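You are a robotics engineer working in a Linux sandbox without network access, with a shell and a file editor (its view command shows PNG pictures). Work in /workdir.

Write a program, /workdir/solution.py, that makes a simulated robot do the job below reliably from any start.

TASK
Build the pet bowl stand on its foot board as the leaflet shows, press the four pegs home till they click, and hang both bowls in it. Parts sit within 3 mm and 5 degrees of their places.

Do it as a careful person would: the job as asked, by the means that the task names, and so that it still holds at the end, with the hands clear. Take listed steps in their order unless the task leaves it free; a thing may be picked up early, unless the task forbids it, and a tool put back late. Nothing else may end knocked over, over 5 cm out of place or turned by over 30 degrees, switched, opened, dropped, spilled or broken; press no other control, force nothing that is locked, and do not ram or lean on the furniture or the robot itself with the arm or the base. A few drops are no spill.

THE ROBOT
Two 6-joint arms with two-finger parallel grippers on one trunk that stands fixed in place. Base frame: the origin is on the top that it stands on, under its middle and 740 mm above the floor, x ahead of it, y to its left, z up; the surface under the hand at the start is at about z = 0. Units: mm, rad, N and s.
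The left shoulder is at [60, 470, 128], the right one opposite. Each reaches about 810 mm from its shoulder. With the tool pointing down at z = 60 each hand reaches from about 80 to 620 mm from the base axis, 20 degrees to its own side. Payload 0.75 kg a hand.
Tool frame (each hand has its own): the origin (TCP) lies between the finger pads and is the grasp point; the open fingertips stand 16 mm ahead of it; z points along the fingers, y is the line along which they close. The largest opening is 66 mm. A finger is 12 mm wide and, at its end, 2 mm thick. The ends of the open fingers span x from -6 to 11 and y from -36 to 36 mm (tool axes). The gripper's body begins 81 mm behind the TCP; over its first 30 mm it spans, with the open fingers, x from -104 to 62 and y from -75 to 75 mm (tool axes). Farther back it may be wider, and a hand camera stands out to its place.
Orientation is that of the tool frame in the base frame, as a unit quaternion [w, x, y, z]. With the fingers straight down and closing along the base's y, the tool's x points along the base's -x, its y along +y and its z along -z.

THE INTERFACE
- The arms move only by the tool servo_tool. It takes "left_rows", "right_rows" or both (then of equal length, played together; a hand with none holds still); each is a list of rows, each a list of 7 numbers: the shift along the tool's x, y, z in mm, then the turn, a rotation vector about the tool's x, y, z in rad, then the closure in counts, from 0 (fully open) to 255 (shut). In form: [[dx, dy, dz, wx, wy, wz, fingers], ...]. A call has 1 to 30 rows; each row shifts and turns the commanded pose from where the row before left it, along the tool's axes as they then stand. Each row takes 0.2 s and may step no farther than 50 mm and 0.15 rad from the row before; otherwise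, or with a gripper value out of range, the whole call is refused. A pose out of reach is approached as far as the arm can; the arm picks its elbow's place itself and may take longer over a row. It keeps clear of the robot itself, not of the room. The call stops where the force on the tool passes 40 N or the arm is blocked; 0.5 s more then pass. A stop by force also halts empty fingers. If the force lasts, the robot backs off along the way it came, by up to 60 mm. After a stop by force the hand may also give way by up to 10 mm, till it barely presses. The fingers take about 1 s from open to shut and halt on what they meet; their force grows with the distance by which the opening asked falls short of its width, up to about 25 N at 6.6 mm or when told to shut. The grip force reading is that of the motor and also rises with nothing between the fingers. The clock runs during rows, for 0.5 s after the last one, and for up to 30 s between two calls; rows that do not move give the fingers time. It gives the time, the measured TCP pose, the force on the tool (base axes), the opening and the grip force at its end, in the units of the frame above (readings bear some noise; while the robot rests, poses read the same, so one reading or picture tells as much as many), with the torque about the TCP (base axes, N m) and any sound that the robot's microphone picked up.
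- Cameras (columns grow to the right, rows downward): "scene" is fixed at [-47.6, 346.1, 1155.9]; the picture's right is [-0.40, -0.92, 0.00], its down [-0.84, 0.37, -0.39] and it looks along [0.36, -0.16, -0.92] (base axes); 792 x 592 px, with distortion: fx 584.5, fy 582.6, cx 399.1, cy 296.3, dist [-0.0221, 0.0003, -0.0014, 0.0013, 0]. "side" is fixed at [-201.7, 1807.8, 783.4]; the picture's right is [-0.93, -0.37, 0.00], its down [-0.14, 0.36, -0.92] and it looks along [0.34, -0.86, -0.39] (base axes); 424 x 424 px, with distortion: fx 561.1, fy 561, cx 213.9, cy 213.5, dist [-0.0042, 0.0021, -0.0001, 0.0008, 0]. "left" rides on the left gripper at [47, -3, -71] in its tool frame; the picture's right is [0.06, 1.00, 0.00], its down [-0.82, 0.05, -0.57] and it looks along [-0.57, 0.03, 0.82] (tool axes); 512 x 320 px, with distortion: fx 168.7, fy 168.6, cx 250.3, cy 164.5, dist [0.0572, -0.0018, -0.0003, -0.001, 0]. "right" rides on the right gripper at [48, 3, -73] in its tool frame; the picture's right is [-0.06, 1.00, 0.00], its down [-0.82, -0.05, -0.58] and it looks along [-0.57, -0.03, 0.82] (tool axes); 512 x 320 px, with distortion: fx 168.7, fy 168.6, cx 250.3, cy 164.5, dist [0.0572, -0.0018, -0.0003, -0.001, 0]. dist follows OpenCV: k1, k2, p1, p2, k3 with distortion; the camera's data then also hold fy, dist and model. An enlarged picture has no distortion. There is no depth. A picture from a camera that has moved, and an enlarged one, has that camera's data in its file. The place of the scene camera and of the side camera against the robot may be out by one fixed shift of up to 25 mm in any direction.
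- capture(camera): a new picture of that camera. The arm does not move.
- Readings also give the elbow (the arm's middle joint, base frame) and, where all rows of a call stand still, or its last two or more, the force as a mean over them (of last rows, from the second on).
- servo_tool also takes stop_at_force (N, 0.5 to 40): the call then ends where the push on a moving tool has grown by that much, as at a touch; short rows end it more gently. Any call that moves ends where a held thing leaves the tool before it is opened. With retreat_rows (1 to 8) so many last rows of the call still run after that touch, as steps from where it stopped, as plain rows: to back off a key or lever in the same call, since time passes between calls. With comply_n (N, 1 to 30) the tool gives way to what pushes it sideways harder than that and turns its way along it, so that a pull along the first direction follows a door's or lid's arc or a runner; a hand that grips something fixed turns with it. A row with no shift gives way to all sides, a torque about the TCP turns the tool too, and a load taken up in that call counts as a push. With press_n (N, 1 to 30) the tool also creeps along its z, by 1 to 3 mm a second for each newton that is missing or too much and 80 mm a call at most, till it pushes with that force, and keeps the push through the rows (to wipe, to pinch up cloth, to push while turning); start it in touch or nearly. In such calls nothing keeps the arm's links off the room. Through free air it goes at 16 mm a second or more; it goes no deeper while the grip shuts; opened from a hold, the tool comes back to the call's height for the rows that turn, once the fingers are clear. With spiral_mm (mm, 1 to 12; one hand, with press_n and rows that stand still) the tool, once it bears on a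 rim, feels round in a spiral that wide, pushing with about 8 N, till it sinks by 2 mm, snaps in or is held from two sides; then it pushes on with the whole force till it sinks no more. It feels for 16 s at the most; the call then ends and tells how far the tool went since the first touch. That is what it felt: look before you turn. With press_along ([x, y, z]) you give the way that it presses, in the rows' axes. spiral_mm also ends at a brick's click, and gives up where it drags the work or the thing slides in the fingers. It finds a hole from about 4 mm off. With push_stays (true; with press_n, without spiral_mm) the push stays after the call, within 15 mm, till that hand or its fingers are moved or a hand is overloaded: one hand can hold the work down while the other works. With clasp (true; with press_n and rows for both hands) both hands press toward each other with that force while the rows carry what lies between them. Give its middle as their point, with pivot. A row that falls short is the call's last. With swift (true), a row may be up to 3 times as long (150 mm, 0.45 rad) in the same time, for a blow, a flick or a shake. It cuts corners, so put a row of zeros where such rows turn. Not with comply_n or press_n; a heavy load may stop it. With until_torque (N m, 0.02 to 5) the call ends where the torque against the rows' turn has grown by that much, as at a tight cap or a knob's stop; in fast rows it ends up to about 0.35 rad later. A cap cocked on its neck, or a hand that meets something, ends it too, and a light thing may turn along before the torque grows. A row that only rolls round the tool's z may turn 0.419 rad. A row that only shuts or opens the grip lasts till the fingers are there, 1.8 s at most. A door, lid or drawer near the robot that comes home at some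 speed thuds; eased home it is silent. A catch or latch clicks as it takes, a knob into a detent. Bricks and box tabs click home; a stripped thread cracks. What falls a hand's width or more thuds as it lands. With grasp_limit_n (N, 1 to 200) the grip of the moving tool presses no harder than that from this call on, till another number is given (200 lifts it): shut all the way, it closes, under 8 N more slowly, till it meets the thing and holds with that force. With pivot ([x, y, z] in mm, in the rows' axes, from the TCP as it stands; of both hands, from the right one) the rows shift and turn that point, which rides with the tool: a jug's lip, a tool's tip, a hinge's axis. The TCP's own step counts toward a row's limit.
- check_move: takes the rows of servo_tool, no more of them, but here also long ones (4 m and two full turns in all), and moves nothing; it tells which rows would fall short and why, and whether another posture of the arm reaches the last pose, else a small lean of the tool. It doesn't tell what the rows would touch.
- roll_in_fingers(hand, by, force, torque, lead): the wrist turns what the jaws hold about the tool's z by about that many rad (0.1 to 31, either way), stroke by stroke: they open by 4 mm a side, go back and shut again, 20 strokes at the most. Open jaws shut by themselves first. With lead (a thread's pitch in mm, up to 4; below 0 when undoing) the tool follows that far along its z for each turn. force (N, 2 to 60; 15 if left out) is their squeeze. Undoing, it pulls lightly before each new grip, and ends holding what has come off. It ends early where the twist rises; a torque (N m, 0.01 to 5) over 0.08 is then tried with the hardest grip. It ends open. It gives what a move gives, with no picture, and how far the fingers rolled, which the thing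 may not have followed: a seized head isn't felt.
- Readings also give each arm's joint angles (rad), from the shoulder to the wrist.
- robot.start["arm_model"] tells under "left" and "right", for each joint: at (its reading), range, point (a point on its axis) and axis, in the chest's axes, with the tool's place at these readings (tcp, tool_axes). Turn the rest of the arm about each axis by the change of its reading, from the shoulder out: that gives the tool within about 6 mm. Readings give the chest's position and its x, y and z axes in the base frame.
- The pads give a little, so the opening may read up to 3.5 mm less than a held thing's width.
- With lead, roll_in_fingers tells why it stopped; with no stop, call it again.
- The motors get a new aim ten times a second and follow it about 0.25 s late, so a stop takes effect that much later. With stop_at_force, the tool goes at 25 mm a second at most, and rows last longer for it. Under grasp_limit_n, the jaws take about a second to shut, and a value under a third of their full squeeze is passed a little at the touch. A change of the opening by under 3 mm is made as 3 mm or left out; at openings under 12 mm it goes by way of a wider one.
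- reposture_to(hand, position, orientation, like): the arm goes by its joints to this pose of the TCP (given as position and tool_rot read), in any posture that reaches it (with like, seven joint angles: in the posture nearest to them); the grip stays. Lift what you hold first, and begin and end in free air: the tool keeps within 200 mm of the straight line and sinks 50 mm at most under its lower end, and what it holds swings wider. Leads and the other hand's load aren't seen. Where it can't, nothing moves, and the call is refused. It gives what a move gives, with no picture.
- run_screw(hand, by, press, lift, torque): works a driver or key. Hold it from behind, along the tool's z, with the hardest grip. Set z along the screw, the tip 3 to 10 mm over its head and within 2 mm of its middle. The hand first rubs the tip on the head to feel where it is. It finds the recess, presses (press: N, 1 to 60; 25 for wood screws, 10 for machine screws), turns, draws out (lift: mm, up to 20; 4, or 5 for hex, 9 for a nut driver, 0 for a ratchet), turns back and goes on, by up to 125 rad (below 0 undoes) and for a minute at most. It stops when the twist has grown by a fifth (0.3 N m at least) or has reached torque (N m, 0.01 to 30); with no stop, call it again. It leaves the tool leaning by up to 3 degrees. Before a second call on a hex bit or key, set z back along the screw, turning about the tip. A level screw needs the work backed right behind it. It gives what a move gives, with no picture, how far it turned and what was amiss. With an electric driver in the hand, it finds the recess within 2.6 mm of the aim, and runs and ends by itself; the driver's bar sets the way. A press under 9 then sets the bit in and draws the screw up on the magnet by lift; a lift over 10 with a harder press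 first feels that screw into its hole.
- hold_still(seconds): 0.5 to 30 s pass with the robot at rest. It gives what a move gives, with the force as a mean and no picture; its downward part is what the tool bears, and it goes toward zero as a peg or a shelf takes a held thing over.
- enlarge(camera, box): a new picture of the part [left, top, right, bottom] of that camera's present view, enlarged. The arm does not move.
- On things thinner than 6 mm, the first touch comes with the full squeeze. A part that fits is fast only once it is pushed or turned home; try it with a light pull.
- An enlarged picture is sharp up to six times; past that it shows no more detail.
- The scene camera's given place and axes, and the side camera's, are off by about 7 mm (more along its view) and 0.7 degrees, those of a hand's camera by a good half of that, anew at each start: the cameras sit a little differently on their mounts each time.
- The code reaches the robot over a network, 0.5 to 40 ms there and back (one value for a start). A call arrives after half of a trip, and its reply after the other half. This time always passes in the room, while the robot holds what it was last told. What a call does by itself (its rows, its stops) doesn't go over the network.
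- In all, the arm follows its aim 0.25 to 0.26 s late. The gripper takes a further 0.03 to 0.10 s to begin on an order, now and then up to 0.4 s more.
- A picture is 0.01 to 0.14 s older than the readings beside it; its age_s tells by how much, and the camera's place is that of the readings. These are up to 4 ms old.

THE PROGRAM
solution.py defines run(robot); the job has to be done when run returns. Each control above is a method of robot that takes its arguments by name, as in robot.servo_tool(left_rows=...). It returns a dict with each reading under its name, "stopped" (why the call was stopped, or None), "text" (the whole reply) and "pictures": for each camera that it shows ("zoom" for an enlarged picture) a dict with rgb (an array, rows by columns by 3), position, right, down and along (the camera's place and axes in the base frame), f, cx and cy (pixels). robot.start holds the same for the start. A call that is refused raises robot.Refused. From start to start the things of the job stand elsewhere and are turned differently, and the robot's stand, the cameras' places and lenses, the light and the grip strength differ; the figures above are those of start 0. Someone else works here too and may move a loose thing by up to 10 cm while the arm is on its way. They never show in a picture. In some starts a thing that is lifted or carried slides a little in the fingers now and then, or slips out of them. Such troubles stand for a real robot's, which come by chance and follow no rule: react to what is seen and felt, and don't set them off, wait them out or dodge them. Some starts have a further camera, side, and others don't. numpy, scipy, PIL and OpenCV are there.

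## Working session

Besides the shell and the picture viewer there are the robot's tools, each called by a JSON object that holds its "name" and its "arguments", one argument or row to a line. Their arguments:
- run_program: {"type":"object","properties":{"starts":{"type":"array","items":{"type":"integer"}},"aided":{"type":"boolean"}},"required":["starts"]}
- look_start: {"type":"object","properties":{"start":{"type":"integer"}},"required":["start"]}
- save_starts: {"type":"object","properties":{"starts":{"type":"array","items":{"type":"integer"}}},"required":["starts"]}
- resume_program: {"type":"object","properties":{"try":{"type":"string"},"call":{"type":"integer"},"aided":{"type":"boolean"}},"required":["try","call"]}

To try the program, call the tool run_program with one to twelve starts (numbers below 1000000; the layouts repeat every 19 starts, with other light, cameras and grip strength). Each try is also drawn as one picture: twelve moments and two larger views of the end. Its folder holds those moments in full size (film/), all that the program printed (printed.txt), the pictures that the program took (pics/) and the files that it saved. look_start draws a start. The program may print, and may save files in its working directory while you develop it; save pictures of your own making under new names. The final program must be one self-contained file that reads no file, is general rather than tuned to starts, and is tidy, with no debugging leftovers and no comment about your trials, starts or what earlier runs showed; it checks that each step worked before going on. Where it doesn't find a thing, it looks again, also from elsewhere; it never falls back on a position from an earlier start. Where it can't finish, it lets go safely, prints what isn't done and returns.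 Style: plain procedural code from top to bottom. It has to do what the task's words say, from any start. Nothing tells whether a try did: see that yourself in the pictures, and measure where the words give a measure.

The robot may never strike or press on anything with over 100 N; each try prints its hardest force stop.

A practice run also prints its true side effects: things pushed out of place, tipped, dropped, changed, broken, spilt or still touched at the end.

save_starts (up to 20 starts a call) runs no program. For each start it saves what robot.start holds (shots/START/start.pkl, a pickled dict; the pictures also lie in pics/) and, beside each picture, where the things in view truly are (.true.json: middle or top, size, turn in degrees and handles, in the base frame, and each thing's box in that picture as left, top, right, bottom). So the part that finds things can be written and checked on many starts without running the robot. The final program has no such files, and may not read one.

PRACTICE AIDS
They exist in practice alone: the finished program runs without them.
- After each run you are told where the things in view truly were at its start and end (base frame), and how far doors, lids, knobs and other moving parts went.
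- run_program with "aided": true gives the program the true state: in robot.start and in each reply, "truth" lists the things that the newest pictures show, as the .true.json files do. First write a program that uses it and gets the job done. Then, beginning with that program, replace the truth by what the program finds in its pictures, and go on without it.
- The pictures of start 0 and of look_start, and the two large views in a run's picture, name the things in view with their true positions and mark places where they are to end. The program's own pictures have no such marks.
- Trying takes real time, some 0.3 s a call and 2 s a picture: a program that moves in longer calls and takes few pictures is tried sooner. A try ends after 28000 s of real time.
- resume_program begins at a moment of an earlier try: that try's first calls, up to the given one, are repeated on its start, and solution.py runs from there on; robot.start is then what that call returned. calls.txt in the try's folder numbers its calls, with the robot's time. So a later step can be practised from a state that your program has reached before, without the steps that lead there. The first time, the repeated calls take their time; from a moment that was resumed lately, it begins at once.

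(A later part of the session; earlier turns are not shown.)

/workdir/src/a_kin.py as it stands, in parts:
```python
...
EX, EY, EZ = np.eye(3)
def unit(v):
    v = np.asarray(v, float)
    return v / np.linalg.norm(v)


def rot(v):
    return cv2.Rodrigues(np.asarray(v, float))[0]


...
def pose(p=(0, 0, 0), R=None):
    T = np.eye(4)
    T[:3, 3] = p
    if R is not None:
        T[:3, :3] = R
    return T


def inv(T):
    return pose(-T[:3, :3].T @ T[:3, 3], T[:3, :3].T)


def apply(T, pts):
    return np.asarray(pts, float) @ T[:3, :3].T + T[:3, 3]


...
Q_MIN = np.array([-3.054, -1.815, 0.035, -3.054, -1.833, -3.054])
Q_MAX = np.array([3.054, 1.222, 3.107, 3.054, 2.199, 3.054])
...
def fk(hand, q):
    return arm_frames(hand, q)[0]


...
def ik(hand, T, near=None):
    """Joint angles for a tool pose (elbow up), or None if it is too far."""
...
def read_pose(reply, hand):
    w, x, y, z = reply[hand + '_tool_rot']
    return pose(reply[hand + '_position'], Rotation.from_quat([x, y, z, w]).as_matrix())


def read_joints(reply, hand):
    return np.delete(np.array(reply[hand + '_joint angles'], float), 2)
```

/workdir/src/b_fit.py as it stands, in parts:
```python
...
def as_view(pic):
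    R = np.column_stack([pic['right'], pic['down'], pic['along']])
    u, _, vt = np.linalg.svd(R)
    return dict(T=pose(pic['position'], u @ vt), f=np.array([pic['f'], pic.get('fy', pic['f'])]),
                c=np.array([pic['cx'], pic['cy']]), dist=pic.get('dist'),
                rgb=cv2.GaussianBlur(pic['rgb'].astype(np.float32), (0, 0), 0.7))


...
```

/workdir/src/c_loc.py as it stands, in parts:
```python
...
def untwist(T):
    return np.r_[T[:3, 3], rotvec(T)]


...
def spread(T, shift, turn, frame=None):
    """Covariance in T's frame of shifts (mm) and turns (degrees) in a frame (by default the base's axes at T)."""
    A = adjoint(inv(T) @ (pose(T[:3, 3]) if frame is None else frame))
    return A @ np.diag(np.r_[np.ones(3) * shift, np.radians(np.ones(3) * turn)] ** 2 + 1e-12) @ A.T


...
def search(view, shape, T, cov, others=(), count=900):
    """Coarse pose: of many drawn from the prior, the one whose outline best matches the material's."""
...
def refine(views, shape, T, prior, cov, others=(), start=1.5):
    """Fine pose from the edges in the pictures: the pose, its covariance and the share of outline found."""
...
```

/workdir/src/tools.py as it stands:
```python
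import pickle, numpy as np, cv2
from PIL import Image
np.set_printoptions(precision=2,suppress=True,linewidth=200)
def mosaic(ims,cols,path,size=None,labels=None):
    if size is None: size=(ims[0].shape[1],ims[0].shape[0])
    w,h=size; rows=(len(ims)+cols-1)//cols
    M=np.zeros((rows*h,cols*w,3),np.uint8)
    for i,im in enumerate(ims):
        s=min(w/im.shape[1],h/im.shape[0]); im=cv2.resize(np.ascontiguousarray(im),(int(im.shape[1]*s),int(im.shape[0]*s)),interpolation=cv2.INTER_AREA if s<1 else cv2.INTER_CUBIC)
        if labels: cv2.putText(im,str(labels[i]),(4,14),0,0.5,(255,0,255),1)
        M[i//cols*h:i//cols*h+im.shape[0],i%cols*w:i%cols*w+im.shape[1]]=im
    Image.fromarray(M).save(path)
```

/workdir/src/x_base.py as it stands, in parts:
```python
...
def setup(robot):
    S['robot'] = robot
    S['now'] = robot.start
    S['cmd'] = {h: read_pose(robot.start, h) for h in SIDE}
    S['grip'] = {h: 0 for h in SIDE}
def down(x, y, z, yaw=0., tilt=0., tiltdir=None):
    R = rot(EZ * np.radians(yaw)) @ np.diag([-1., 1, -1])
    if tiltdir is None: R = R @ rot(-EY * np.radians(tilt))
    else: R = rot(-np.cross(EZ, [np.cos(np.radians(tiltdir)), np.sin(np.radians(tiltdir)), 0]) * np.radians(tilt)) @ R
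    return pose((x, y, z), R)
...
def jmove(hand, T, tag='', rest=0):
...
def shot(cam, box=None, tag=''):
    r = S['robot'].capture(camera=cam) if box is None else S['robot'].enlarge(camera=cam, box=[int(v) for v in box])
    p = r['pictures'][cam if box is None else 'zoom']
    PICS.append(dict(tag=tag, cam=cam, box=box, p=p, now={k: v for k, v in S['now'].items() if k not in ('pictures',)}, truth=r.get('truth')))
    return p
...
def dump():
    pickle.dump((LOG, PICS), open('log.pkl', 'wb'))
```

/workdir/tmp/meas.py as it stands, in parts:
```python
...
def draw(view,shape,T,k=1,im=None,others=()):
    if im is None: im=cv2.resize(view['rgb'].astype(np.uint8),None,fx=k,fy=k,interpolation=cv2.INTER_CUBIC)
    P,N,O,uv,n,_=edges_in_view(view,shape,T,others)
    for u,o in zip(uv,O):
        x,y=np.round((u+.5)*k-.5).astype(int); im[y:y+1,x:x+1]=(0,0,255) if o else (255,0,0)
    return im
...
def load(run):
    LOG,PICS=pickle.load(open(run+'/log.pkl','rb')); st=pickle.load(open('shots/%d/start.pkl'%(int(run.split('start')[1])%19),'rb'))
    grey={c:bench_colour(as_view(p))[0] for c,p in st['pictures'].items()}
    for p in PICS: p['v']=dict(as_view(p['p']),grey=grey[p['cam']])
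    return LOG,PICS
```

```bash
cd /workdir && cat src/d_parts.py src/e_survey.py src/x_base.py tmp/meas.py tmp/t.py tmp/e.py
```

```text
# ---------------------------------------------------------------- the parts (origin in the middle, z up as built)

CORNERS = [(144 * i, 65 * j) for i in (-1, 1) for j in (-1, 1)]
BOWL_HOLES = [(-70, 0), (70, 0)]
HOLDER_HOLES = [(x, 0) for x in (-66, -22, 22, 66)]


def lying(axis, quarters):
    return rot(axis * quarters * np.pi / 2)


def rail_shape(length, body, height, cuts=()):
    h = height / 2
    return block_shape([(-body / 2, body / 2, -7, 7, -h, h), (-length / 2, length / 2, -4, 4, -h, h)], cuts, 0.9)


def with_rings(shape, rings):
    return dict(shape, edges=np.vstack([shape['edges']] + rings))


def leg_shape():
    shape = block_shape([(-15, 15, -15, 15, -36.7, 53.5), (-8, 8, -8, 8, -53.5, -36.7)],
                        [(7.6, 16, -4.25, 4.25, 25.7, 54), (-4.25, 4.25, 7.6, 16, 25.7, 54)], 0.3, 1.5)
    return with_rings(shape, [ring_points(EZ * 53.5, 4.25, 1, -1)])


def top_shape():
    shape = block_shape([(-170, 170, -85, 85, -7, 7)], bevel=0.6, step=3)
    E = shape['edges']
    holes = [(x, y, 56.5) for x, y in BOWL_HOLES] + [(x, y, 4.75) for x, y in CORNERS]
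    shape.update(edges=E[(np.abs(E[:, 0]) < 163) | (np.abs(E[:, 1]) < 78)], holes=holes)
    return with_rings(shape, [ring_points([x, y, 7 * up], r, up, -1, 0.2, 3) for x, y, r in holes for up in (1, -1)])


def peg_shape():
    rows = ring_points(EZ * 21, 9, 1, 1, 2.6) + ring_points(EZ * 7, 9, -1, 1, 0.4) + ring_points(EZ * -21, 4, -1, 1, 1.6)
    for radius, lo, hi in ((9, 8, 18.5), (4, -19, 6)):
        rows += [np.r_[0, 0, z, way * EZ, np.zeros(6), radius] for z in np.arange(lo, hi, 1.3) for way in (1, -1)]
    return dict(edges=np.array(rows), boxes=[], holes=[], rods=[(8.6, 7.2, 19), (3.7, -19.5, 7.2)])


def bowl_shape():
    return dict(edges=np.array(ring_points(EZ * 20.5, 63.5, 1, 1, 0.8, 3)), boxes=[], holes=[], rods=[])


def holder_shape():
    shape = block_shape([(-88, 88, -16, 16, -11, 11)], step=3)
    return with_rings(shape, [ring_points([x, y, 11], 4.4, 1, -1) for x, y in HOLDER_HOLES])


def board_shape():
    return block_shape([(-170, 170, -85, 85, -12, 12)], [(x - 8.5, x + 8.5, y - 8.5, y + 8.5, -6, 13) for x, y in CORNERS], 0.3, 2.5)


def rail_rests(height):
    return [pose((0, 0, height / 2)), pose((0, 0, 7), lying(EX, 1))]


# rests: the ways it can lie on the bench; twins: turns that look alike from afar; same: turns that change nothing.
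HALF_TURNS = [np.eye(3), lying(EZ, 2), lying(EX, 2), lying(EY, 2)]
SHAPES = {
    'board': dict(board_shape(), material='board', count=1, half=(170, 85, 12), rests=[pose((0, 0, 12))]),
    'top': dict(top_shape(), material='pine', count=1, half=(170, 85, 7), rests=[pose((0, 0, 7))]),
    'holder': dict(holder_shape(), material='beech', count=1, half=(88, 16, 11), rests=[pose((0, 0, 11))]),
    'leg': dict(leg_shape(), material='pine', count=4, half=(15, 15, 53.5), rests=[pose((0, 0, 15), lying(EY, 1))],
                twins=[lying(EZ, k) for k in range(4)]),
    'long rail': dict(rail_shape(272.6, 258.6, 28, [(-4.25, 4.25, 2.1, 8, -6, 15)]), material='pine', count=2,
                      half=(136.3, 7, 14), rests=rail_rests(28), twins=HALF_TURNS),
    'end rail': dict(rail_shape(114.6, 100.6, 28), material='pine', count=2, half=(57.3, 7, 14), rests=rail_rests(28)),
    'cross rail': dict(rail_shape(126.6, 116.6, 20), material='pine', count=1, half=(63.3, 7, 10), rests=rail_rests(20)),
    'peg': dict(peg_shape(), material='peg', count=4, half=(9, 9, 21), rests=[pose((0, 0, 7.6), rot(EY * np.radians(80)))]),
    'bowl': dict(bowl_shape(), material='steel', count=2, half=(63.5, 63.5, 20.5), rests=[pose((0, 0, 20.5))]),
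}


# ---------------------------------------------------------------- finding the parts from above

BENCH = (30, 760, -560, 790)


def on_plane(view, uv, z):
    """Where the rays of pixels of an undistorted picture meet a level plane."""
    ray = np.c_[(np.reshape(uv, (-1, 2)) - view['c']) / view['f'], np.ones(np.size(uv) // 2)] @ view['T'][:3, :3].T
    return view['T'][:3, 3] + ray * ((z - view['T'][2, 3]) / ray[:, 2:])


def stitch(tiles):
    """One picture from enlarged ones of the same camera."""
    f = tiles[0]['f']
    corners = np.array([(np.array([[0, 0], t['rgb'].shape[1::-1]]) - t['c']) * f / t['f'] for t in tiles])
    lo, hi = corners[:, 0].min(0), corners[:, 1].max(0)
    size = tuple(int(n) for n in hi - lo)
    rgb, weight = np.zeros(size[::-1] + (3,), np.float32), np.full(size[::-1], 1e-6, np.float32)
    for t in tiles:
        k = f / t['f']
        M = np.c_[np.diag(k), -t['c'] * k - lo]
        w = cv2.distanceTransform(np.pad(np.ones(np.subtract(t['rgb'].shape[:2], 4), np.uint8), 2), cv2.DIST_L1, 3)
        w = cv2.warpAffine(np.minimum(w, 25), M, size)
        rgb += cv2.warpAffine(t['rgb'], M, size) * w[..., None]
        weight += w
    return dict(tiles[0], c=-lo, rgb=rgb / weight[..., None])


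def hull_pixels(view, shape, T, grow=0.0):
    half = np.array(shape['half']) + grow
    if shape['material'] == 'steel':
        a = np.linspace(0, 2 * np.pi, 24)
        pts = np.r_[np.c_[np.cos(a), np.sin(a), a * 0 + 1] * half, np.c_[np.cos(a), np.sin(a), a * 0 - 1.4] * half * 0.7]
    else:
        pts = (np.array(list(np.ndindex(2, 2, 2))) * 2 - 1) * half
    return cv2.convexHull(project(view, apply(T, pts)).clip(-1e4, 1e4).round().astype(np.int32))


def edge_support(views, shape, T, others=()):
    """How well the pictures bear out every edge of a shape, inner ones too."""
    total = 0.0
    for view in views:
        P, N, outline, uv, normal, _ = edges_in_view(view, shape, T, others)
        if len(P):
            px = view['f'][0] / apply(inv(view['T']) @ T, P)[:, 2]
            offset, strength = find_edges(view, shape['material'], uv, normal, outline, int(0.7 * np.median(px)) + 2)
            near = np.abs(offset) < np.maximum(0.7 * px, 1.0)[:, None]
            total += ((strength * near).max(1).clip(0, 0.3) - 0.1).sum()
    return total


def best_twin(views, shape, T, others=()):
    """Of the turns that look alike from afar, the one the slots and notches bear out, and its lead."""
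    poses = [T @ pose(R=R) for R in shape.get('twins', [np.eye(3)])]
    scores = [edge_support(views, shape, U, others) for U in poses]
    order = np.argsort(scores)[::-1]
    return poses[order[0]], scores[order[0]] - scores[order[1]] if len(poses) > 1 else np.inf


def guesses(view, kind, blob, contour, level):
    """Poses of a part lying on the bench whose outline fits a blob's, with their scores."""
    shape, field = SHAPES[kind], outline_field(view, SHAPES[kind]['material'])
    rim = on_plane(view, contour, 10 + level)
    step = np.roll(rim, -7, 0) - np.roll(rim, 7, 0)
    yaws = np.radians(np.arange(180))
    votes = np.exp(-(wrap(2 * (np.arctan2(step[:, 1], step[:, 0])[:, None] - yaws)) / 0.12) ** 2).sum(0)
    peaks = (votes >= np.roll(votes, 1)) & (votes > np.roll(votes, -1)) & (votes > 0.35 * votes.max())
    yaws = yaws[peaks][np.argsort(-votes[peaks])[:3]]
    yaws = {'leg': np.r_[yaws, yaws + np.pi], 'peg': np.arange(24) * np.pi / 12, 'bowl': [0.0]}.get(kind, yaws)
    box = cv2.boundingRect(contour)
    pitch = max(2, int(np.sqrt(box[2] * box[3] / 2500)))
    spots = np.stack(np.meshgrid(np.arange(box[0], box[0] + box[2], pitch), np.arange(box[1], box[1] + box[3], pitch)), -1).reshape(-1, 2)
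    middle, found = blob.mean(0), []
    for rest in shape['rests']:
        for yaw in yaws:
            T = pose(on_plane(view, middle, rest[2, 3] + level)[0], rot(EZ * yaw) @ rest[:3, :3])
            P, N, outline, uv, normal, _ = edges_in_view(view, shape, T)
            outline[outline] = ~hidden(shape, P[outline] + 1.2 * N[outline], apply(inv(T), view['T'][:3, 3]), True)
            pick = np.flatnonzero(outline)[::max(1, outline.sum() // 70)]
            if len(pick) < 8:
                continue
            bins = np.round(np.arctan2(normal[pick, 1], normal[pick, 0]) * 6 / np.pi).astype(int) % 12
            weight = np.bincount(bins, minlength=12)[bins] ** -0.4
            at = (spots[:, None] + uv[pick] - middle + 0.5).astype(int).clip(0, np.array(field.shape[:0:-1]) - 1)
            score = 1 / (1 + (field[bins, at[..., 1], at[..., 0]] / (3.0 + 1.5 * pitch)) ** 2) @ weight / weight.sum()
            T[:3, 3] = on_plane(view, spots[score.argmax()], T[2, 3])[0]
            found.append((score.max(), kind, T))
    return found


def find_parts(view, kinds, known=(), level=0.0, loose=0.0):
    """Every part of these kinds (of one material) that a picture from above shows lying at a level."""
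    material, parts = SHAPES[kinds[0]]['material'], []
    area = np.zeros(view['rgb'].shape[:2], np.uint8)
    cv2.fillConvexPoly(area, project(view, [(BENCH[i], BENCH[j], 0) for i, j in ((0, 2), (0, 3), (1, 3), (1, 2))]).astype(np.int32), 1)
    for shape, T in known:
        cv2.fillConvexPoly(area, hull_pixels(view, shape, T, 2), 0)
    mm = view['T'][2, 3] / view['f'][0]
    least = min(np.prod(sorted(SHAPES[k]['half'])[::2]) for k in kinds) * 4 * 0.2 / mm ** 2
    if material == 'steel':
        least = 1200 / mm ** 2
    mask = cv2.morphologyEx((material_map(view, material) > 0.5).astype(np.uint8) * area, cv2.MORPH_OPEN, np.ones((3, 3), np.uint8))
    for _ in range(40):
        contours = cv2.findContours(mask, cv2.RETR_EXTERNAL, cv2.CHAIN_APPROX_NONE)[0]
        contour = max(contours, key=cv2.contourArea, default=None)
        if contour is None or cv2.contourArea(contour) < least:
            break
        blob = contour[:, 0].astype(float)
        extent = max(cv2.minAreaRect(contour)[1]) * mm
        found = [g for k in kinds if extent > max(SHAPES[k]['half']) * 0.7 for g in guesses(view, k, blob, contour, level)]
        best = None
        for _, kind, T in sorted((g for g in found if g[0] > 0.35), key=lambda g: -g[0])[:4]:
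            shape = SHAPES[kind]
            cov = spread(T, (3, 3, 1), (0.3, 0.3, 6 if kind == 'peg' else 2)) + loose * spread(T, 25, 1, view['T'])
            U, score = search(view, shape, T, cov, count=300)
            U, post, share = refine([view], shape, U, T, cov)
            _, score = search(view, shape, U, spread(U, 0.1, 0.01), count=25)
            if score > 0.55 and (best is None or score + share > best['score']):
                best = dict(kind=kind, T=U, cov=post, score=score + share)
        before = mask.sum()
        if best is not None:
            cv2.fillConvexPoly(mask, hull_pixels(view, SHAPES[best['kind']], best['T'], 2), 0)
        if before - mask.sum() > 0.5 * least:
            parts.append(best)
        else:
            cv2.drawContours(mask, [contour], -1, 0, -1)
    return sorted(parts, key=lambda p: -p['score'])

import pickle, time
S = {}
LOG = []
def setup(robot):
    S['robot'] = robot
    S['now'] = robot.start
    S['cmd'] = {h: read_pose(robot.start, h) for h in SIDE}
    S['grip'] = {h: 0 for h in SIDE}
def down(x, y, z, yaw=0., tilt=0., tiltdir=None):
    R = rot(EZ * np.radians(yaw)) @ np.diag([-1., 1, -1])
    if tiltdir is None: R = R @ rot(-EY * np.radians(tilt))
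    else: R = rot(-np.cross(EZ, [np.cos(np.radians(tiltdir)), np.sin(np.radians(tiltdir)), 0]) * np.radians(tilt)) @ R
    return pose((x, y, z), R)
def play(hand, poses, tag='', **kw):
    for i in range(0, len(poses), 30):
        rows = []
        for T in poses[i:i + 30]:
            D = inv(S['cmd'][hand]) @ T
            rows.append([*map(float, D[:3, 3]), *map(float, rotvec(D)), S['grip'][hand]])
            S['cmd'][hand] = T
        r = S['robot'].servo_tool(**{hand + '_rows': rows}, **kw)
        S['now'] = r
        LOG.append(dict(tag=tag, hand=hand, cmd=S['cmd'][hand].copy(), r={k: v for k, v in r.items() if k != 'pictures'}))
        if r['stopped']: print('STOPPED', tag, r['stopped'], r['text'])
    return r
def line(hand, T, step=30, ang=6, tag='', rest=0, **kw):
    A = S['cmd'][hand]
    d, a = gap(A, T)
    n = int(max(1, np.ceil(d / step), np.ceil(a / ang)))
    return play(hand, [blend(A, T, (i + 1) / n) for i in range(n)] + [T] * rest, tag, **kw)
def jmove(hand, T, tag='', rest=0):
    q0 = ik(hand, S['cmd'][hand], read_joints(S['now'], hand))
    q1 = ik(hand, T) if T.shape == (4, 4) else T
    n = 1
    while True:
        P = [fk(hand, q0 + (q1 - q0) * i / n) for i in range(n + 1)]
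        if all(g[0] < 40 and g[1] < 8 for g in map(gap, P, P[1:])): break
        n += 1
    return play(hand, P[1:] + [P[-1]] * rest, tag)
PICS = []
def shot(cam, box=None, tag=''):
    r = S['robot'].capture(camera=cam) if box is None else S['robot'].enlarge(camera=cam, box=[int(v) for v in box])
    p = r['pictures'][cam if box is None else 'zoom']
    PICS.append(dict(tag=tag, cam=cam, box=box, p=p, now={k: v for k, v in S['now'].items() if k not in ('pictures',)}, truth=r.get('truth')))
    return p
def proj(p, X):
    d = np.asarray(X, float) - p['position']
    return np.array([p['cx'] + p['f'] * (d @ p['right']) / (d @ p['along']), p['cy'] + p['f'] * (d @ p['down']) / (d @ p['along'])])
def zoom_at(cam, p, X, k=6, tag=''):
    u, v = proj(p, X); H, W = p['rgb'].shape[:2]
    w, h = W / k, H / k
    l, t = np.clip(u - w / 2, 0, W - w), np.clip(v - h / 2, 0, H - h)
    return shot(cam, (l, t, l + w, t + h), tag)
def dump():
    pickle.dump((LOG, PICS), open('log.pkl', 'wb'))
import sys,time; sys.path.insert(0,'src')
exec(''.join(open('src/%s.py'%f).read() for f in('a_kin','b_fit','c_loc','d_parts','e_survey')))
from tools import *
def draw(view,shape,T,k=1,im=None,others=()):
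    if im is None: im=cv2.resize(view['rgb'].astype(np.uint8),None,fx=k,fy=k,interpolation=cv2.INTER_CUBIC)
    P,N,O,uv,n,_=edges_in_view(view,shape,T,others)
    for u,o in zip(uv,O):
        x,y=np.round((u+.5)*k-.5).astype(int); im[y:y+1,x:x+1]=(0,0,255) if o else (255,0,0)
    return im
def board(a=145,b=65,m=8.8,L=170,W=85):
    return dict(block_shape([(-L,L,-W,W,0,24)],[(x-m,x+m,y-m,y+m,6,25) for x in(-a,a) for y in(-b,b)],0.5),material='board')
def report(view,shape,T,O_only=True,R=1.2):
    P,N,O,uv,n,_=edges_in_view(view,shape,T)
    C=inv(view['T'])@T
    sc=((pixels(view,apply(C,P+0.1*N))-uv)*n).sum(1)*10
    off,st=find_edges(view,shape['material'],uv,n,O,int(R*np.median(sc))+1)
    e=off[:,0]; w=st[:,0]
    E=shape['edges']; i=np.argmin(((P[:,None]-E[None,:,:3])**2).sum(2),1); D=E[i,3:6]; Q=E[i,:3]
    key=[(int(np.abs(d).argmax()),)+tuple(np.round(p*(np.abs(d)<.5),1))+(np.sign(p@np.abs(d)) if abs(p@np.abs(d))>40 and shape['material']=='board' and p[2]>1 and abs(p[0])<169 and abs(p[1])<84 else 0,) for p,d in zip(Q,D)]
    for k in sorted(set(key)):
        m=np.array([q==k for q in key])&(w>0.1)
        if m.sum()>=3 and (O[m].mean()>.5 or not O_only): print('  %s'%'xyz'[k[0]],np.round(Q[m].mean(0),1),'N',np.round(N[m].mean(0),1),'O' if O[m].mean()>.5 else '-',m.sum(),'off %.2f sd %.2f'%(np.median(e[m]/sc[m]),np.std(e[m]/sc[m])))
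def load(run):
    LOG,PICS=pickle.load(open(run+'/log.pkl','rb')); st=pickle.load(open('shots/%d/start.pkl'%(int(run.split('start')[1])%19),'rb'))
    grey={c:bench_colour(as_view(p))[0] for c,p in st['pictures'].items()}
    for p in PICS: p['v']=dict(as_view(p['p']),grey=grey[p['cam']])
    return LOG,PICS
exec(open('tmp/meas.py').read())
ims=[]
for s in map(int,sys.argv[1:]):
    LOG,PICS=load('runs/006_start%d'%s)
    t=time.time()
    v=stitch([p['v'] for p in PICS if p['tag']=='tile']); print(s,v['rgb'].shape,v['T'][2,3]/v['f'][0],time.time()-t)
    b=find_parts(v,['board'],loose=1)[0]
    # level the camera on the board
    T=b['T']; F=pose((*T[:2,3],12),rot(EZ*np.arctan2(T[1,0],T[0,0])))
    print('board',T[:3,3],T[2,:3],b['score'],np.sqrt(np.diag(b['cov']))*[1,1,1,57,57,57])
    v['T']=F@inv(T)@v['T']; b['T']=F
    parts=[b]
    for kinds in(['holder'],['top','leg','long rail','end rail','cross rail'],['peg'],['bowl']):
        t=time.time()
        parts+=find_parts(v,kinds,[(SHAPES[p['kind']],p['T']) for p in parts if p['kind']!='holder' or kinds!=['peg']],loose=0.003); print(kinds,'%.1f'%(time.time()-t))
    im=None
    for p in parts:
        p['T'],lead=best_twin([v],SHAPES[p['kind']],p['T'])
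        print('  ',p['kind'],p['T'][:3,3].round(1),'%.2f'%p['score'],p['T'][2,:3].round(1),'%.1f'%lead)
        im=draw(v,SHAPES[p['kind']],p['T'],1,im)
    ims.append(im)
    Image.fromarray(im).save('tmp/a.png')
def both(qs):
    q0={h:ik(h,S['cmd'][h],read_joints(S['now'],h)) for h in qs}
    n=1
    while True:
        P={h:[fk(h,q0[h]+(qs[h]-q0[h])*i/n) for i in range(n+1)] for h in qs}
        if all(g[0]<48 and g[1]<8.3 for h in qs for g in map(gap,P[h],P[h][1:])): break
        n+=1
    for i in range(1,n+1,30):
        rows={}
        for h in qs:
            rows[h+'_rows']=[]
            for T in P[h][i:i+30]:
                D=inv(S['cmd'][h])@T; S['cmd'][h]=T
                rows[h+'_rows'].append([*map(float,D[:3,3]),*map(float,rotvec(D)),0])
        S['now']=S['robot'].servo_tool(**rows)
        if S['now']['stopped']: print(S['now']['stopped'])
def run(robot):
    setup(robot)
    up={h:ik(h,pose(S['cmd'][h][:3,3]*[1,1,0]+[0,0,280],S['cmd'][h][:3,:3])) for h in SIDE}
    both(up)
    q=np.array([-1.75,0.45,1.05,0,1.64,0])
    both({'left':q,'right':q})
    p=shot('scene',tag='scene'); v=as_view(p)
    g=np.stack(np.meshgrid(np.arange(30,760,20.),np.arange(-560,790,20.),[0.]),-1).reshape(-1,3)
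    uv=project(v,g); uv=uv[in_picture(v,uv)]
    lo,hi=uv.min(0),uv.max(0); k=2.4; size=np.array([792,592])/k
    n=np.ceil((hi-lo)/(size-12)).astype(int)
    for x in np.linspace(lo[0],hi[0]-size[0],n[0]):
        for y in np.linspace(lo[1],hi[1]-size[1],n[1]):
            if ((uv>[x,y])&(uv<[x,y]+size)).all(1).any(): shot('scene',(x,y,x+size[0],y+size[1]),'tile')
    dump()
```

View /workdir/start0/pics/000_scene.png

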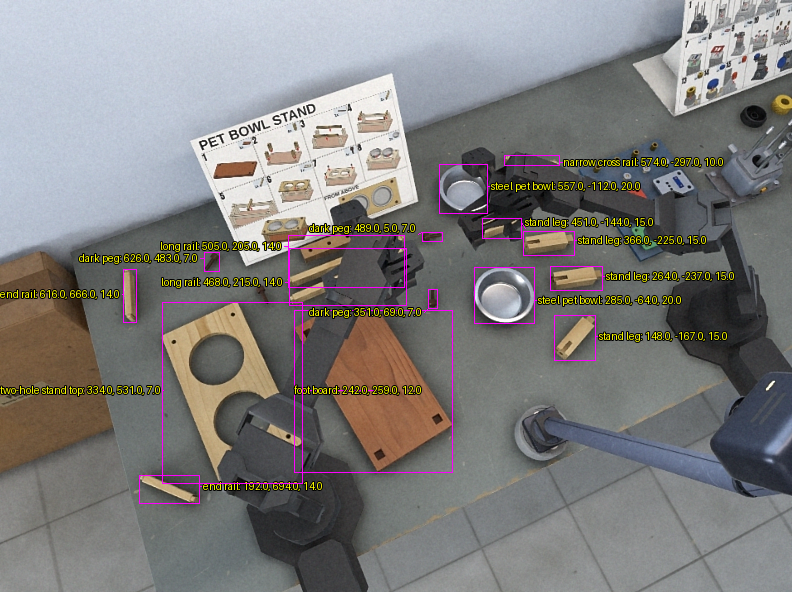

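```bash
cd /workdir && ls start0/pics shots/0/pics runs/006_start9 runs/006_start9/pics && python3 tmp/t.py 9 && cat shots/0/pics/*scene*.true.json | head -c 3000
```

```text
runs/006_start9:
calls.txt
film
film.png
log.pkl
pics
printed.txt
solution.py

runs/006_start9/pics:
000_left.json
000_left.png
000_right.json
000_right.png
000_scene.json
000_scene.png
000_side.json
000_side.png
004_scene.json
004_scene.png
005_zoom.json
005_zoom.png
006_zoom.json
006_zoom.png
007_zoom.json
007_zoom.png
008_zoom.json
008_zoom.png
009_zoom.json
009_zoom.png
010_zoom.json
010_zoom.png

shots/0/pics:
000_left.json
000_left.png
000_left.true.json
000_right.json
000_right.png
000_right.true.json
000_scene.json
000_scene.png
000_scene.true.json
000_side.json
000_side.png
000_side.true.json

start0/pics:
000_left.json
000_left.png
000_right.json
000_right.png
000_scene.json
000_scene.png
000_side.json
000_side.png
9 (1347, 962, 3) 1.052496354419832 0.11966824531555176
board [181.6  227.23   2.3 ] [0. 0. 1.] 1.839477322881808 [0.07 0.14 0.99 0.44 0.44 0.05]
['holder'] 0.2
['top', 'leg', 'long rail', 'end rail', 'cross rail'] 4.5
['peg'] 0.9
['bowl'] 0.3
   board [181.6 227.2  12. ] 1.84 [0. 0. 1.] inf
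   holder [511.  200.9  11.3] 1.25 [0. 0. 1.] inf
   end rail [394.8 656.7  14.1] 1.87 [ 0. -0.  1.] inf
   long rail [419.7 198.8  14.8] 1.84 [-0. -0.  1.] 1.5
   cross rail [ 525.6 -244.3    9.7] 1.83 [0. 0. 1.] inf
   end rail [414.9 575.7  14.4] 1.82 [ 0. -0.  1.] inf
   leg [ 380.6 -273.8   14.9] 1.77 [ 1. -0.  0.] 0.3
   leg [ 323.9 -242.1   14.9] 1.77 [ 1. -0.  0.] 0.7
   leg [ 188.4 -295.7   14.2] 1.75 [ 1. -0.  0.] 6.1
   leg [ 275.  -288.5   14.7] 1.73 [ 1. -0.  0.] 3.5
   top [363.2 458.7   9.3] 1.71 [ 0. -0.  1.] inf
   peg [463.7  20.1   7.2] 1.30 [-1.  -0.   0.2] inf
   peg [ 350.8 -495.9    7.4] 1.10 [-1.   0.   0.2] inf
   bowl [182.8 -72.6  20.5] 1.98 [-0.  0.  1.] inf
   bowl [ 421.4 -104.5   20.7] 1.95 [-0. -0.  1.] inf
{"time_s": 0.0, "things": [{"name": "foot board", "centre": [242.0, 259.0, 12.0], "size": [340.0, 170.0, 24.0], "yaw": 8.0, "tilt": 0, "foot_top_z": [0.0, 24.0], "box": [294, 310, 452, 472]}, {"name": "stand leg", "centre": [148.0, -167.0, 15.0], "size": [30.0, 30.0, 107.0], "yaw": -148.0, "tilt": 90, "foot_top_z": [0.0, 30.0], "box": [554, 315, 595, 360]}, {"name": "stand leg", "centre": [264.0, -237.0, 15.0], "size": [30.0, 30.0, 107.0], "yaw": 175.0, "tilt": 90, "foot_top_z": [0.0, 30.0], "box": [550, 266, 602, 290]}, {"name": "stand leg", "centre": [366.0, -225.0, 15.0], "size": [30.0, 30.0, 107.0], "yaw": 175.0, "tilt": 90, "foot_top_z": [0.0, 30.0], "box": [523, 231, 574, 255]}, {"name": "stand leg", "centre": [451.0, -144.0, 15.0], "size": [30.0, 30.0, 107.0], "yaw": -173.0, "tilt": 90, "foot_top_z": [0.0, 30.0], "box": [482, 218, 521, 238]}, {"name": "long rail", "centre": [468.0, 215.0, 14.0], "size": [273.0, 14.0, 28.0], "yaw": -88.0, "tilt": 0, "foot_top_z": [0.0, 28.0], "box": [289, 248, 406, 305]}, {"name": "end rail", "centre":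 [192.0, 694.0, 14.0], "size": [115.0, 14.0, 28.0], "yaw": -135.0, "tilt": 0, "foot_top_z": [0.0, 28.0], "box": [139, 475, 199, 503]}, {"name": "long rail", "centre": [505.0, 205.0, 14.0], "size": [273.0, 14.0, 28.0], "yaw": -90.0, "tilt": 0, "foot_top_z": [0.0, 28.0], "box": [288, 235, 404, 287]}, {"name": "end rail", "centre": [616.0, 666.0, 14.0], "size": [115.0, 14.0, 28.0], "yaw": -11.0, "tilt": 0, "foot_top_z": [0.0, 28.0], "box": [123, 269, 136, 322]}, {"name": "narrow cross rail", "centre": [574.0, -297.0, 10.0], "size": [127.0, 14.0, 20.0], "yaw": -122.0, "tilt": 0, "foot_top_z": [0.0, 20.0], "box": [504, 155, 559, 165]}, {"name": "two-hole stand top", "centre": [334.0, 531.0, 7.0], "size": [340.0, 170.0, 14.0], "yaw": 4.0, "tilt": 0, "foot_top_z": [0.0, 14.0], "box": [162, 302, 302, 483]}, {"name": "steel pet bowl", "centre": [285.0, -64.0, 20.0], "size": [127.0, 127.0, 41.0], "yaw": 17.0, "tilt": 0, "foot_top_z": [0.0, 41.0], "box": [474, 267, 534, 323]}, {"name": "steel pet bowl", "centre": [557.0, -112.0, 20.0], "size": [127.0, 127.0, 41.0], "yaw": -99.0, "tilt": 0, "foot_top_z": [0.0, 41.0], "box": [439, 164, 487, 213]}, {"name": "dark peg", "centre": [626.0, 483.0, 7.0], "size": [18.0, 18.0, 42.0], "yaw": 62.0, "tilt": 80, "foot_top_z": [-7.0, 22.0], "box": [204, 252, 219, 271]}, {"name": "dark peg", "centre": [351.0, 69.0, 7.0], "size": [18.0, 18.0, 42.0], "yaw": 24.0, "tilt": 80, "foot_top_z": [-7.0, 21.0], "box": [428, 289, 437, 308]}, {"name": "dark peg", "centre": [489.0, 5.0, 7.0], "size": [18.0, 18.0, 42.0], "yaw": -50.0, "tilt": 80, "foot_top_z": [-7.0, 21.0], "box": [422, 232, 442, 241]}]}
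```

View /workdir/tmp/a.png

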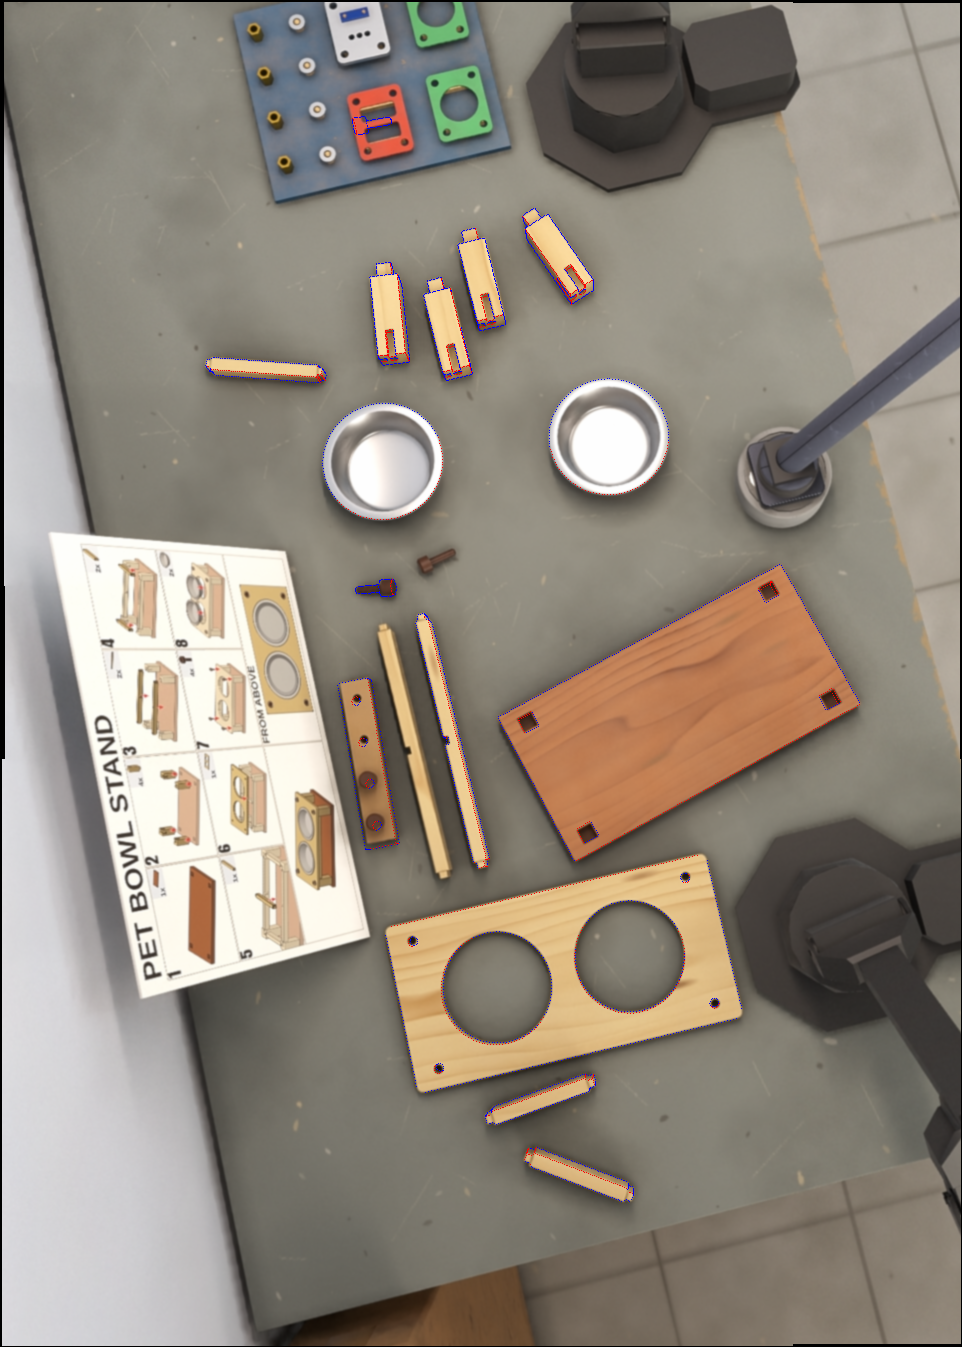

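```bash
cd /workdir && cp tmp/e.py tmp/e_park.py && python3 - <<'E'
import json
t=json.load(open('shots/9/pics/000_scene.true.json'))
for k in t['things']: print(k['name'],k['centre'],k['yaw'],k['tilt'])
E
cat > tmp/e.py <<'E'
def run(robot):
    setup(robot)
    h='left'
    rng=np.random.default_rng(1)
    B=np.array([170,216,24.])
    cam=inv(read_pose(robot.start,h))@as_view(robot.start['pictures'][h])['T']
    box=np.array([(x,y,z) for x in(-104,62) for y in(-75,75) for z in(-81,-140)]+[(0,36,16),(0,-36,16)])
    # right arm out of the way
    jmove('right',ik('right',down(250,-400,250)))
    def ok(q):
        T=fk(h,q); P=apply(T,box)
        return P[:,2].min()>70 and np.hypot(P[:,0],P[:,1]).min()>130 and P[:,0].max()<520 and P[:,1].min()>-150 and np.hypot(P[:,0]-60,P[:,1]-470).min()>150
    Q=[]
    while len(Q)<400:
        d=unit(rng.normal(size=3)*[.6,.6,0]+[0,0,1]); r=rng.uniform(170,300)
        z=-d; x=unit(np.cross(rng.normal(size=3),z)); C=pose(B+d*r+rng.normal(size=3)*[30,30,0],np.c_[x,np.cross(z,x),z])
        C=C@pose(R=rot(EX*0.15))
        q=ik(h,C@inv(cam))
        if q is None or (q<Q_MIN+.2).any() or (q>Q_MAX-.2).any() or q[4]<.4 or q[2]<.6 or abs(q[3])>1.8 or not ok(q): continue
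        Q.append(q)
    q=read_joints(robot.start,h); Q=Q[:60]; n=0
    while Q and n<36:
        Q.sort(key=lambda u:np.abs(u-q).max())
        u=Q.pop(0)
        if not all(ok(q+(u-q)*s) for s in np.linspace(0.1,1,10)): continue
        jmove(h,u,rest=2); shot(h,tag='pose'); q=u; n+=1
        if n%9==0:
            for j in range(6):
                for s in(1,-1):
                    jmove(h,u+np.eye(6)[j]*0.08*s); jmove(h,u,rest=2); shot(h,tag='rep%d%+d'%(j,s))
    dump()
E
cat src/a_kin.py src/b_fit.py src/c_loc.py src/x_base.py tmp/e.py > solution.py
```

```text
foot board [169.0, 216.0, 12.0] 15.0 0
stand leg [177.0, -307.0, 15.0] -151.0 90
stand leg [263.0, -301.0, 15.0] -170.0 90
stand leg [312.0, -254.0, 15.0] -170.0 90
stand leg [369.0, -286.0, 15.0] -178.0 90
long rail [407.0, 188.0, 14.0] -89.0 0
end rail [402.0, 565.0, 14.0] -175.0 0
long rail [448.0, 189.0, 14.0] -89.0 0
end rail [382.0, 646.0, 14.0] 146.0 0
narrow cross rail [515.0, -256.0, 10.0] 162.0 0
two-hole stand top [350.0, 448.0, 7.0] -1.0 0
steel pet bowl [171.0, -85.0, 20.0] -111.0 0
steel pet bowl [410.0, -116.0, 20.0] -89.0 0
dark peg [500.0, 253.0, 25.0] -93.0 0
dark peg [498.0, 209.0, 25.0] -93.0 0
dark peg [380.0, -7.0, 7.0] 144.0 80
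```

{"name": "run_program", "arguments": {
  "starts": [9]
}}

```text
start 9: the program ran to its end; ended at 161 s after 217 calls; force stops 0; side effects: none; picture: runs/007_start9/film.png
truly, at the start (base frame, mm): foot board middle [169.0, 216.0, 12.0], turned 15.0 degrees; stand leg middle [177.0, -307.0, 15.0], turned -151.0 degrees; stand leg middle [263.0, -301.0, 15.0], turned -170.0 degrees; stand leg middle [312.0, -254.0, 15.0], turned -170.0 degrees; stand leg middle [369.0, -286.0, 15.0], turned -178.0 degrees; long rail middle [407.0, 188.0, 14.0], turned -89.0 degrees; end rail middle [402.0, 565.0, 14.0], turned -175.0 degrees; long rail middle [448.0, 189.0, 14.0], turned -89.0 degrees; end rail middle [382.0, 646.0, 14.0], turned 146.0 degrees; narrow cross rail middle [515.0, -256.0, 10.0], turned 162.0 degrees; two-hole stand top middle [350.0, 448.0, 7.0], turned -1.0 degrees; steel pet bowl middle [171.0, -85.0, 20.0], turned -111.0 degrees; steel pet bowl middle [410.0, -116.0, 20.0], turned -89.0 degrees; dark peg middle [500.0, 253.0, 25.0], turned -93.0 degrees; dark peg middle [498.0, 209.0, 25.0], turned -93.0 degrees; dark peg middle [380.0, -7.0, 7.0], turned 144.0 degrees
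truly, at the end (base frame, mm): foot board middle [169.0, 216.0, 12.0], turned 15.0 degrees; stand leg middle [177.0, -307.0, 15.0], turned -151.0 degrees; stand leg middle [263.0, -301.0, 15.0], turned -170.0 degrees; stand leg middle [312.0, -254.0, 15.0], turned -170.0 degrees; stand leg middle [369.0, -286.0, 15.0], turned -178.0 degrees; long rail middle [407.0, 188.0, 14.0], turned -89.0 degrees; end rail middle [402.0, 565.0, 14.0], turned -175.0 degrees; long rail middle [448.0, 189.0, 14.0], turned -89.0 degrees; end rail middle [382.0, 646.0, 14.0], turned 146.0 degrees; narrow cross rail middle [515.0, -256.0, 10.0], turned 162.0 degrees; two-hole stand top middle [350.0, 448.0, 7.0], turned -1.0 degrees; steel pet bowl middle [171.0, -85.0, 20.0], turned -111.0 degrees; steel pet bowl middle [410.0, -116.0, 20.0], turned -89.0 degrees; dark peg middle [500.0, 253.0, 25.0], turned -93.0 degrees; dark peg middle [498.0, 209.0, 25.0], turned -93.0 degrees; dark peg middle [380.0, -7.0, 7.0], turned 144.0 degrees
```

```bash
cd /workdir && cat > tmp/t2.py <<'E'
exec(open('tmp/meas.py').read())
LOG,PICS=load('runs/007_start9')
B=pose((169,216,12),rot(EZ*np.radians(15))); sh=SHAPES['board']
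out=[];ims=[]
for p in PICS:
    v=p['v']; q=read_joints(p['now'],'left')
    cov=spread(B,6,3,v['T'])+spread(B,5,1)
    U,sc=search(v,sh,B,cov)
    U,post,share=refine([v],sh,U,B,cov,start=3)
    U,post,share=refine([v],sh,U,B,cov)
    Ct=B@inv(U)@v['T']; Tr=read_pose(p['now'],'left'); M=inv(Tr)@v['T']
    e=untwist(inv(Tr)@Ct@inv(M))
    out.append(dict(q=q,Ct=Ct,Tr=Tr,M=M,post=post,U=U,C=v['T'],share=share,tag=p['tag'],now=p['now']))
    print(p['tag'],q.round(2),'%.2f %.2f'%(sc,share),e[:3].round(1),np.degrees(e[3:]).round(2))
    if p['tag']=='pose': ims.append(draw(v,sh,U))
pickle.dump(out,open('tmp/cal9.pkl','wb'))
im=np.vstack([np.hstack(ims[i:i+3]) for i in range(0,12,3)]); Image.fromarray(im).save('tmp/a.png')
E
python3 tmp/t2.py | awk 'NR<=22 || /pose/'
```

```text
pose [0.9  0.24 1.83 0.53 1.79 0.5 ] 0.67 0.56 [ 3.6 12.4 -7.3] [-2.95  1.49 -2.99]
pose [ 0.83 -0.08  1.98  0.46  1.8   0.36] 0.77 0.67 [ 2.5 12.6 -7.6] [-2.57  2.24 -2.94]
pose [0.94 0.04 1.79 0.22 1.95 0.1 ] 0.67 0.60 [ 6.  13.7 -6.7] [-1.8   2.76 -3.12]
pose [ 0.81 -0.01  2.07  0.39  1.84 -0.15] 0.76 0.54 [ 4.2 14.7  8. ] [-0.46  1.62  0.98]
pose [ 0.57 -0.22  2.22  0.5   1.61 -0.15] 0.71 0.62 [11.6 11.  -3.6] [-1.09  1.97 -2.07]
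pose [ 0.87 -0.19  2.25  0.09  1.44 -0.47] 0.58 0.44 [11.  10.4 -4.3] [-0.29  3.17 -2.28]
pose [ 1.06 -0.24  2.17 -0.05  1.48 -0.39] 0.64 0.65 [12.1 12.7 -1.7] [-0.43  3.06 -2.02]
pose [ 0.84  0.05  1.82 -0.04  1.69 -0.68] 0.66 0.62 [12.   9.4 -2.7] [ 0.6   2.84 -2.5 ]
pose [ 0.82 -0.01  1.79 -0.02  1.89 -0.78] 0.59 0.58 [14.1  9.2  0.5] [ 0.53  1.79 -2.51]
rep0+1 [ 0.81 -0.01  1.79 -0.01  1.89 -0.79] 0.62 0.58 [13.   8.2 -1.5] [ 0.59  2.3  -2.7 ]
rep0-1 [ 0.81 -0.01  1.79 -0.01  1.9  -0.79] 0.60 0.58 [12.9  8.3 -1.3] [ 0.59  2.18 -2.65]
rep1+1 [ 0.81 -0.01  1.79 -0.01  1.9  -0.79] 0.61 0.58 [14.3  8.7  0.5] [ 0.4   1.71 -2.56]
rep1-1 [ 0.81 -0.04  1.79 -0.01  1.9  -0.79] 0.60 0.59 [13.8  9.1  0.5] [ 0.53  1.88 -2.6 ]
rep2+1 [ 0.81 -0.04  1.8  -0.01  1.9  -0.78] 0.61 0.58 [12.5  8.2 -1.9] [ 0.63  2.45 -2.74]
rep2-1 [ 0.81 -0.03  1.78 -0.01  1.9  -0.78] 0.60 0.58 [12.9  8.5 -1.7] [ 0.63  2.33 -2.71]
rep3+1 [ 0.81 -0.03  1.78 -0.01  1.9  -0.79] 0.60 0.59 [13.5  8.7 -0.1] [ 0.58  1.98 -2.64]
rep3-1 [ 0.81 -0.03  1.78 -0.02  1.9  -0.79] 0.60 0.58 [11.8  8.7 -2.9] [ 0.85  2.71 -2.77]
rep4+1 [ 0.81 -0.03  1.78 -0.02  1.9  -0.79] 0.60 0.58 [12.9  8.5 -1.2] [ 0.58  2.23 -2.7 ]
rep4-1 [ 0.81 -0.03  1.78 -0.01  1.9  -0.79] 0.60 0.59 [13.1  8.8 -1. ] [ 0.64  2.22 -2.64]
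rep5+1 [ 0.81 -0.03  1.78 -0.01  1.9  -0.78] 0.60 0.58 [13.4  8.8 -0.6] [ 0.59  2.06 -2.61]
rep5-1 [ 0.81 -0.03  1.78 -0.01  1.9  -0.79] 0.60 0.59 [14.   8.9  0.4] [ 0.5   1.8  -2.59]
pose [ 0.56  0.11  1.85  0.13  1.88 -1.02] 0.88 0.70 [11.3  3.6 -5.7] [ 1.32  2.56 -2.87]
pose [ 0.53  0.31  1.83  0.11  1.91 -1.21] 0.75 0.79 [ 12.9   3.6 -11.4] [ 2.21  2.59 -3.05]
pose [ 0.98  0.13  1.86 -0.38  1.69 -1.35] 0.74 0.70 [14.8  1.8 -0.6] [ 2.2   1.91 -2.53]
pose [ 1.27  0.06  1.88 -0.38  1.69 -1.28] 0.89 0.80 [16.8  1.8  0.7] [ 2.26  2.21 -2.5 ]
pose [ 1.47 -0.08  2.04 -0.47  1.68 -0.89] 0.85 0.76 [17.4  6.7  1.8] [ 1.32  3.03 -2.3 ]
pose [ 1.46 -0.2   2.31 -0.67  1.28 -0.57] 0.70 0.61 [16.8  8.7  3.7] [ 0.19  3.17 -1.72]
pose [ 1.12 -0.21  2.24 -0.33  1.19 -0.74] 0.61 0.51 [  6.5  12.2 -10.2] [ 3.61  6.97 -0.27]
pose [ 1.16 -0.2   2.3  -0.53  0.65 -1.4 ] 0.80 0.79 [14.6 -3.5  3.5] [ 2.74  1.27 -0.96]
pose [ 1.31 -0.28  2.39 -0.48  0.89 -1.53] 0.72 0.58 [13.6 -3.7  2.5] [ 3.33  1.15 -1.06]
pose [ 1.2  -0.2   2.24 -0.42  0.92 -1.52] 0.86 0.74 [14.6 -3.4  2.8] [ 2.86  1.39 -1.29]
pose [ 0.85 -0.22  2.18 -0.12  1.21 -1.48] 0.86 0.77 [13.   1.4 -0. ] [ 2.81  1.65 -1.86]
pose [ 0.73 -0.24  2.04 -0.14  1.26 -1.92] 0.93 0.85 [11.9 -0.8  1.5] [ 3.35  0.14 -1.84]
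pose [ 1.07 -0.26  2.19 -0.15  0.92 -2.18] 0.92 0.82 [ 9.  -7.6  2.1] [ 2.91 -0.74 -1.4 ]
pose [ 1.09 -0.18  2.17 -0.24  0.82 -2.08] 0.90 0.79 [ 9.3 -7.5  2. ] [ 2.92 -0.47 -1.28]
pose [ 1.19 -0.19  2.14 -0.4   0.89 -2.29] 0.62 0.55 [  5.6 -10.    2.9] [ 2.66 -0.84 -1.43]
pose [ 1.3  -0.17  2.   -0.46  1.15 -2.06] 0.83 0.73 [ 9.6 -9.6  3.7] [ 2.99 -0.21 -1.77]
pose [ 0.92  0.    1.83 -0.18  1.15 -2.33] 0.86 0.84 [ 7.8 -7.3  1.4] [ 2.84 -0.95 -1.86]
pose [ 1.2   0.17  1.54 -0.3   1.4  -2.38] 0.91 0.75 [ 6.8 -8.8  0.8] [ 3.23 -0.85 -2.27]
pose [ 0.81  0.23  1.61  0.    1.48 -2.23] 0.93 0.92 [ 8.9 -7.  -3. ] [ 2.48 -0.33 -2.35]
pose [ 0.96  0.31  1.54 -0.13  1.67 -1.92] 0.98 0.82 [ 11.9 -13.   -5.8] [-0.06  0.45 -2.62]
pose [ 1.04  0.68  1.04  0.04  1.77 -2.69] 0.66 0.55 [  1.3   2.7 -21.5] [ 1.92  0.63 -1.84]
pose [ 1.04 -0.16  1.88 -0.07  1.96 -0.4 ] 0.50 0.43 [5.1 1.4 3.3] [ 0.28  2.43 -1.4 ]
pose [ 0.58  0.25  1.76  0.3   1.96 -0.4 ] 0.66 0.63 [ 9.2  7.4 -7.5] [-0.35  3.02 -3.11]
pose [ 1.27 -0.26  2.27 -0.05  1.32  0.21] 0.72 0.72 [ 6.6 17.4 -1.8] [-2.28  2.52 -1.86]
pose [0.39 0.13 1.92 0.87 1.92 0.92] 0.78 0.70 [ 8.5  6.5 -4.2] [-3.49 -0.87 -3.06]
pose [0.58 0.3  1.74 0.89 1.89 1.2 ] 0.93 0.74 [12.4  4.7 -1.4] [-3.95 -3.36 -3.18]
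pose [0.58 0.16 2.01 0.96 1.57 1.54] 0.83 0.77 [-0.5  6.2 -5. ] [-2.85 -1.82 -2.59]<string>:300: RuntimeWarning: overflow encountered in multiply
```

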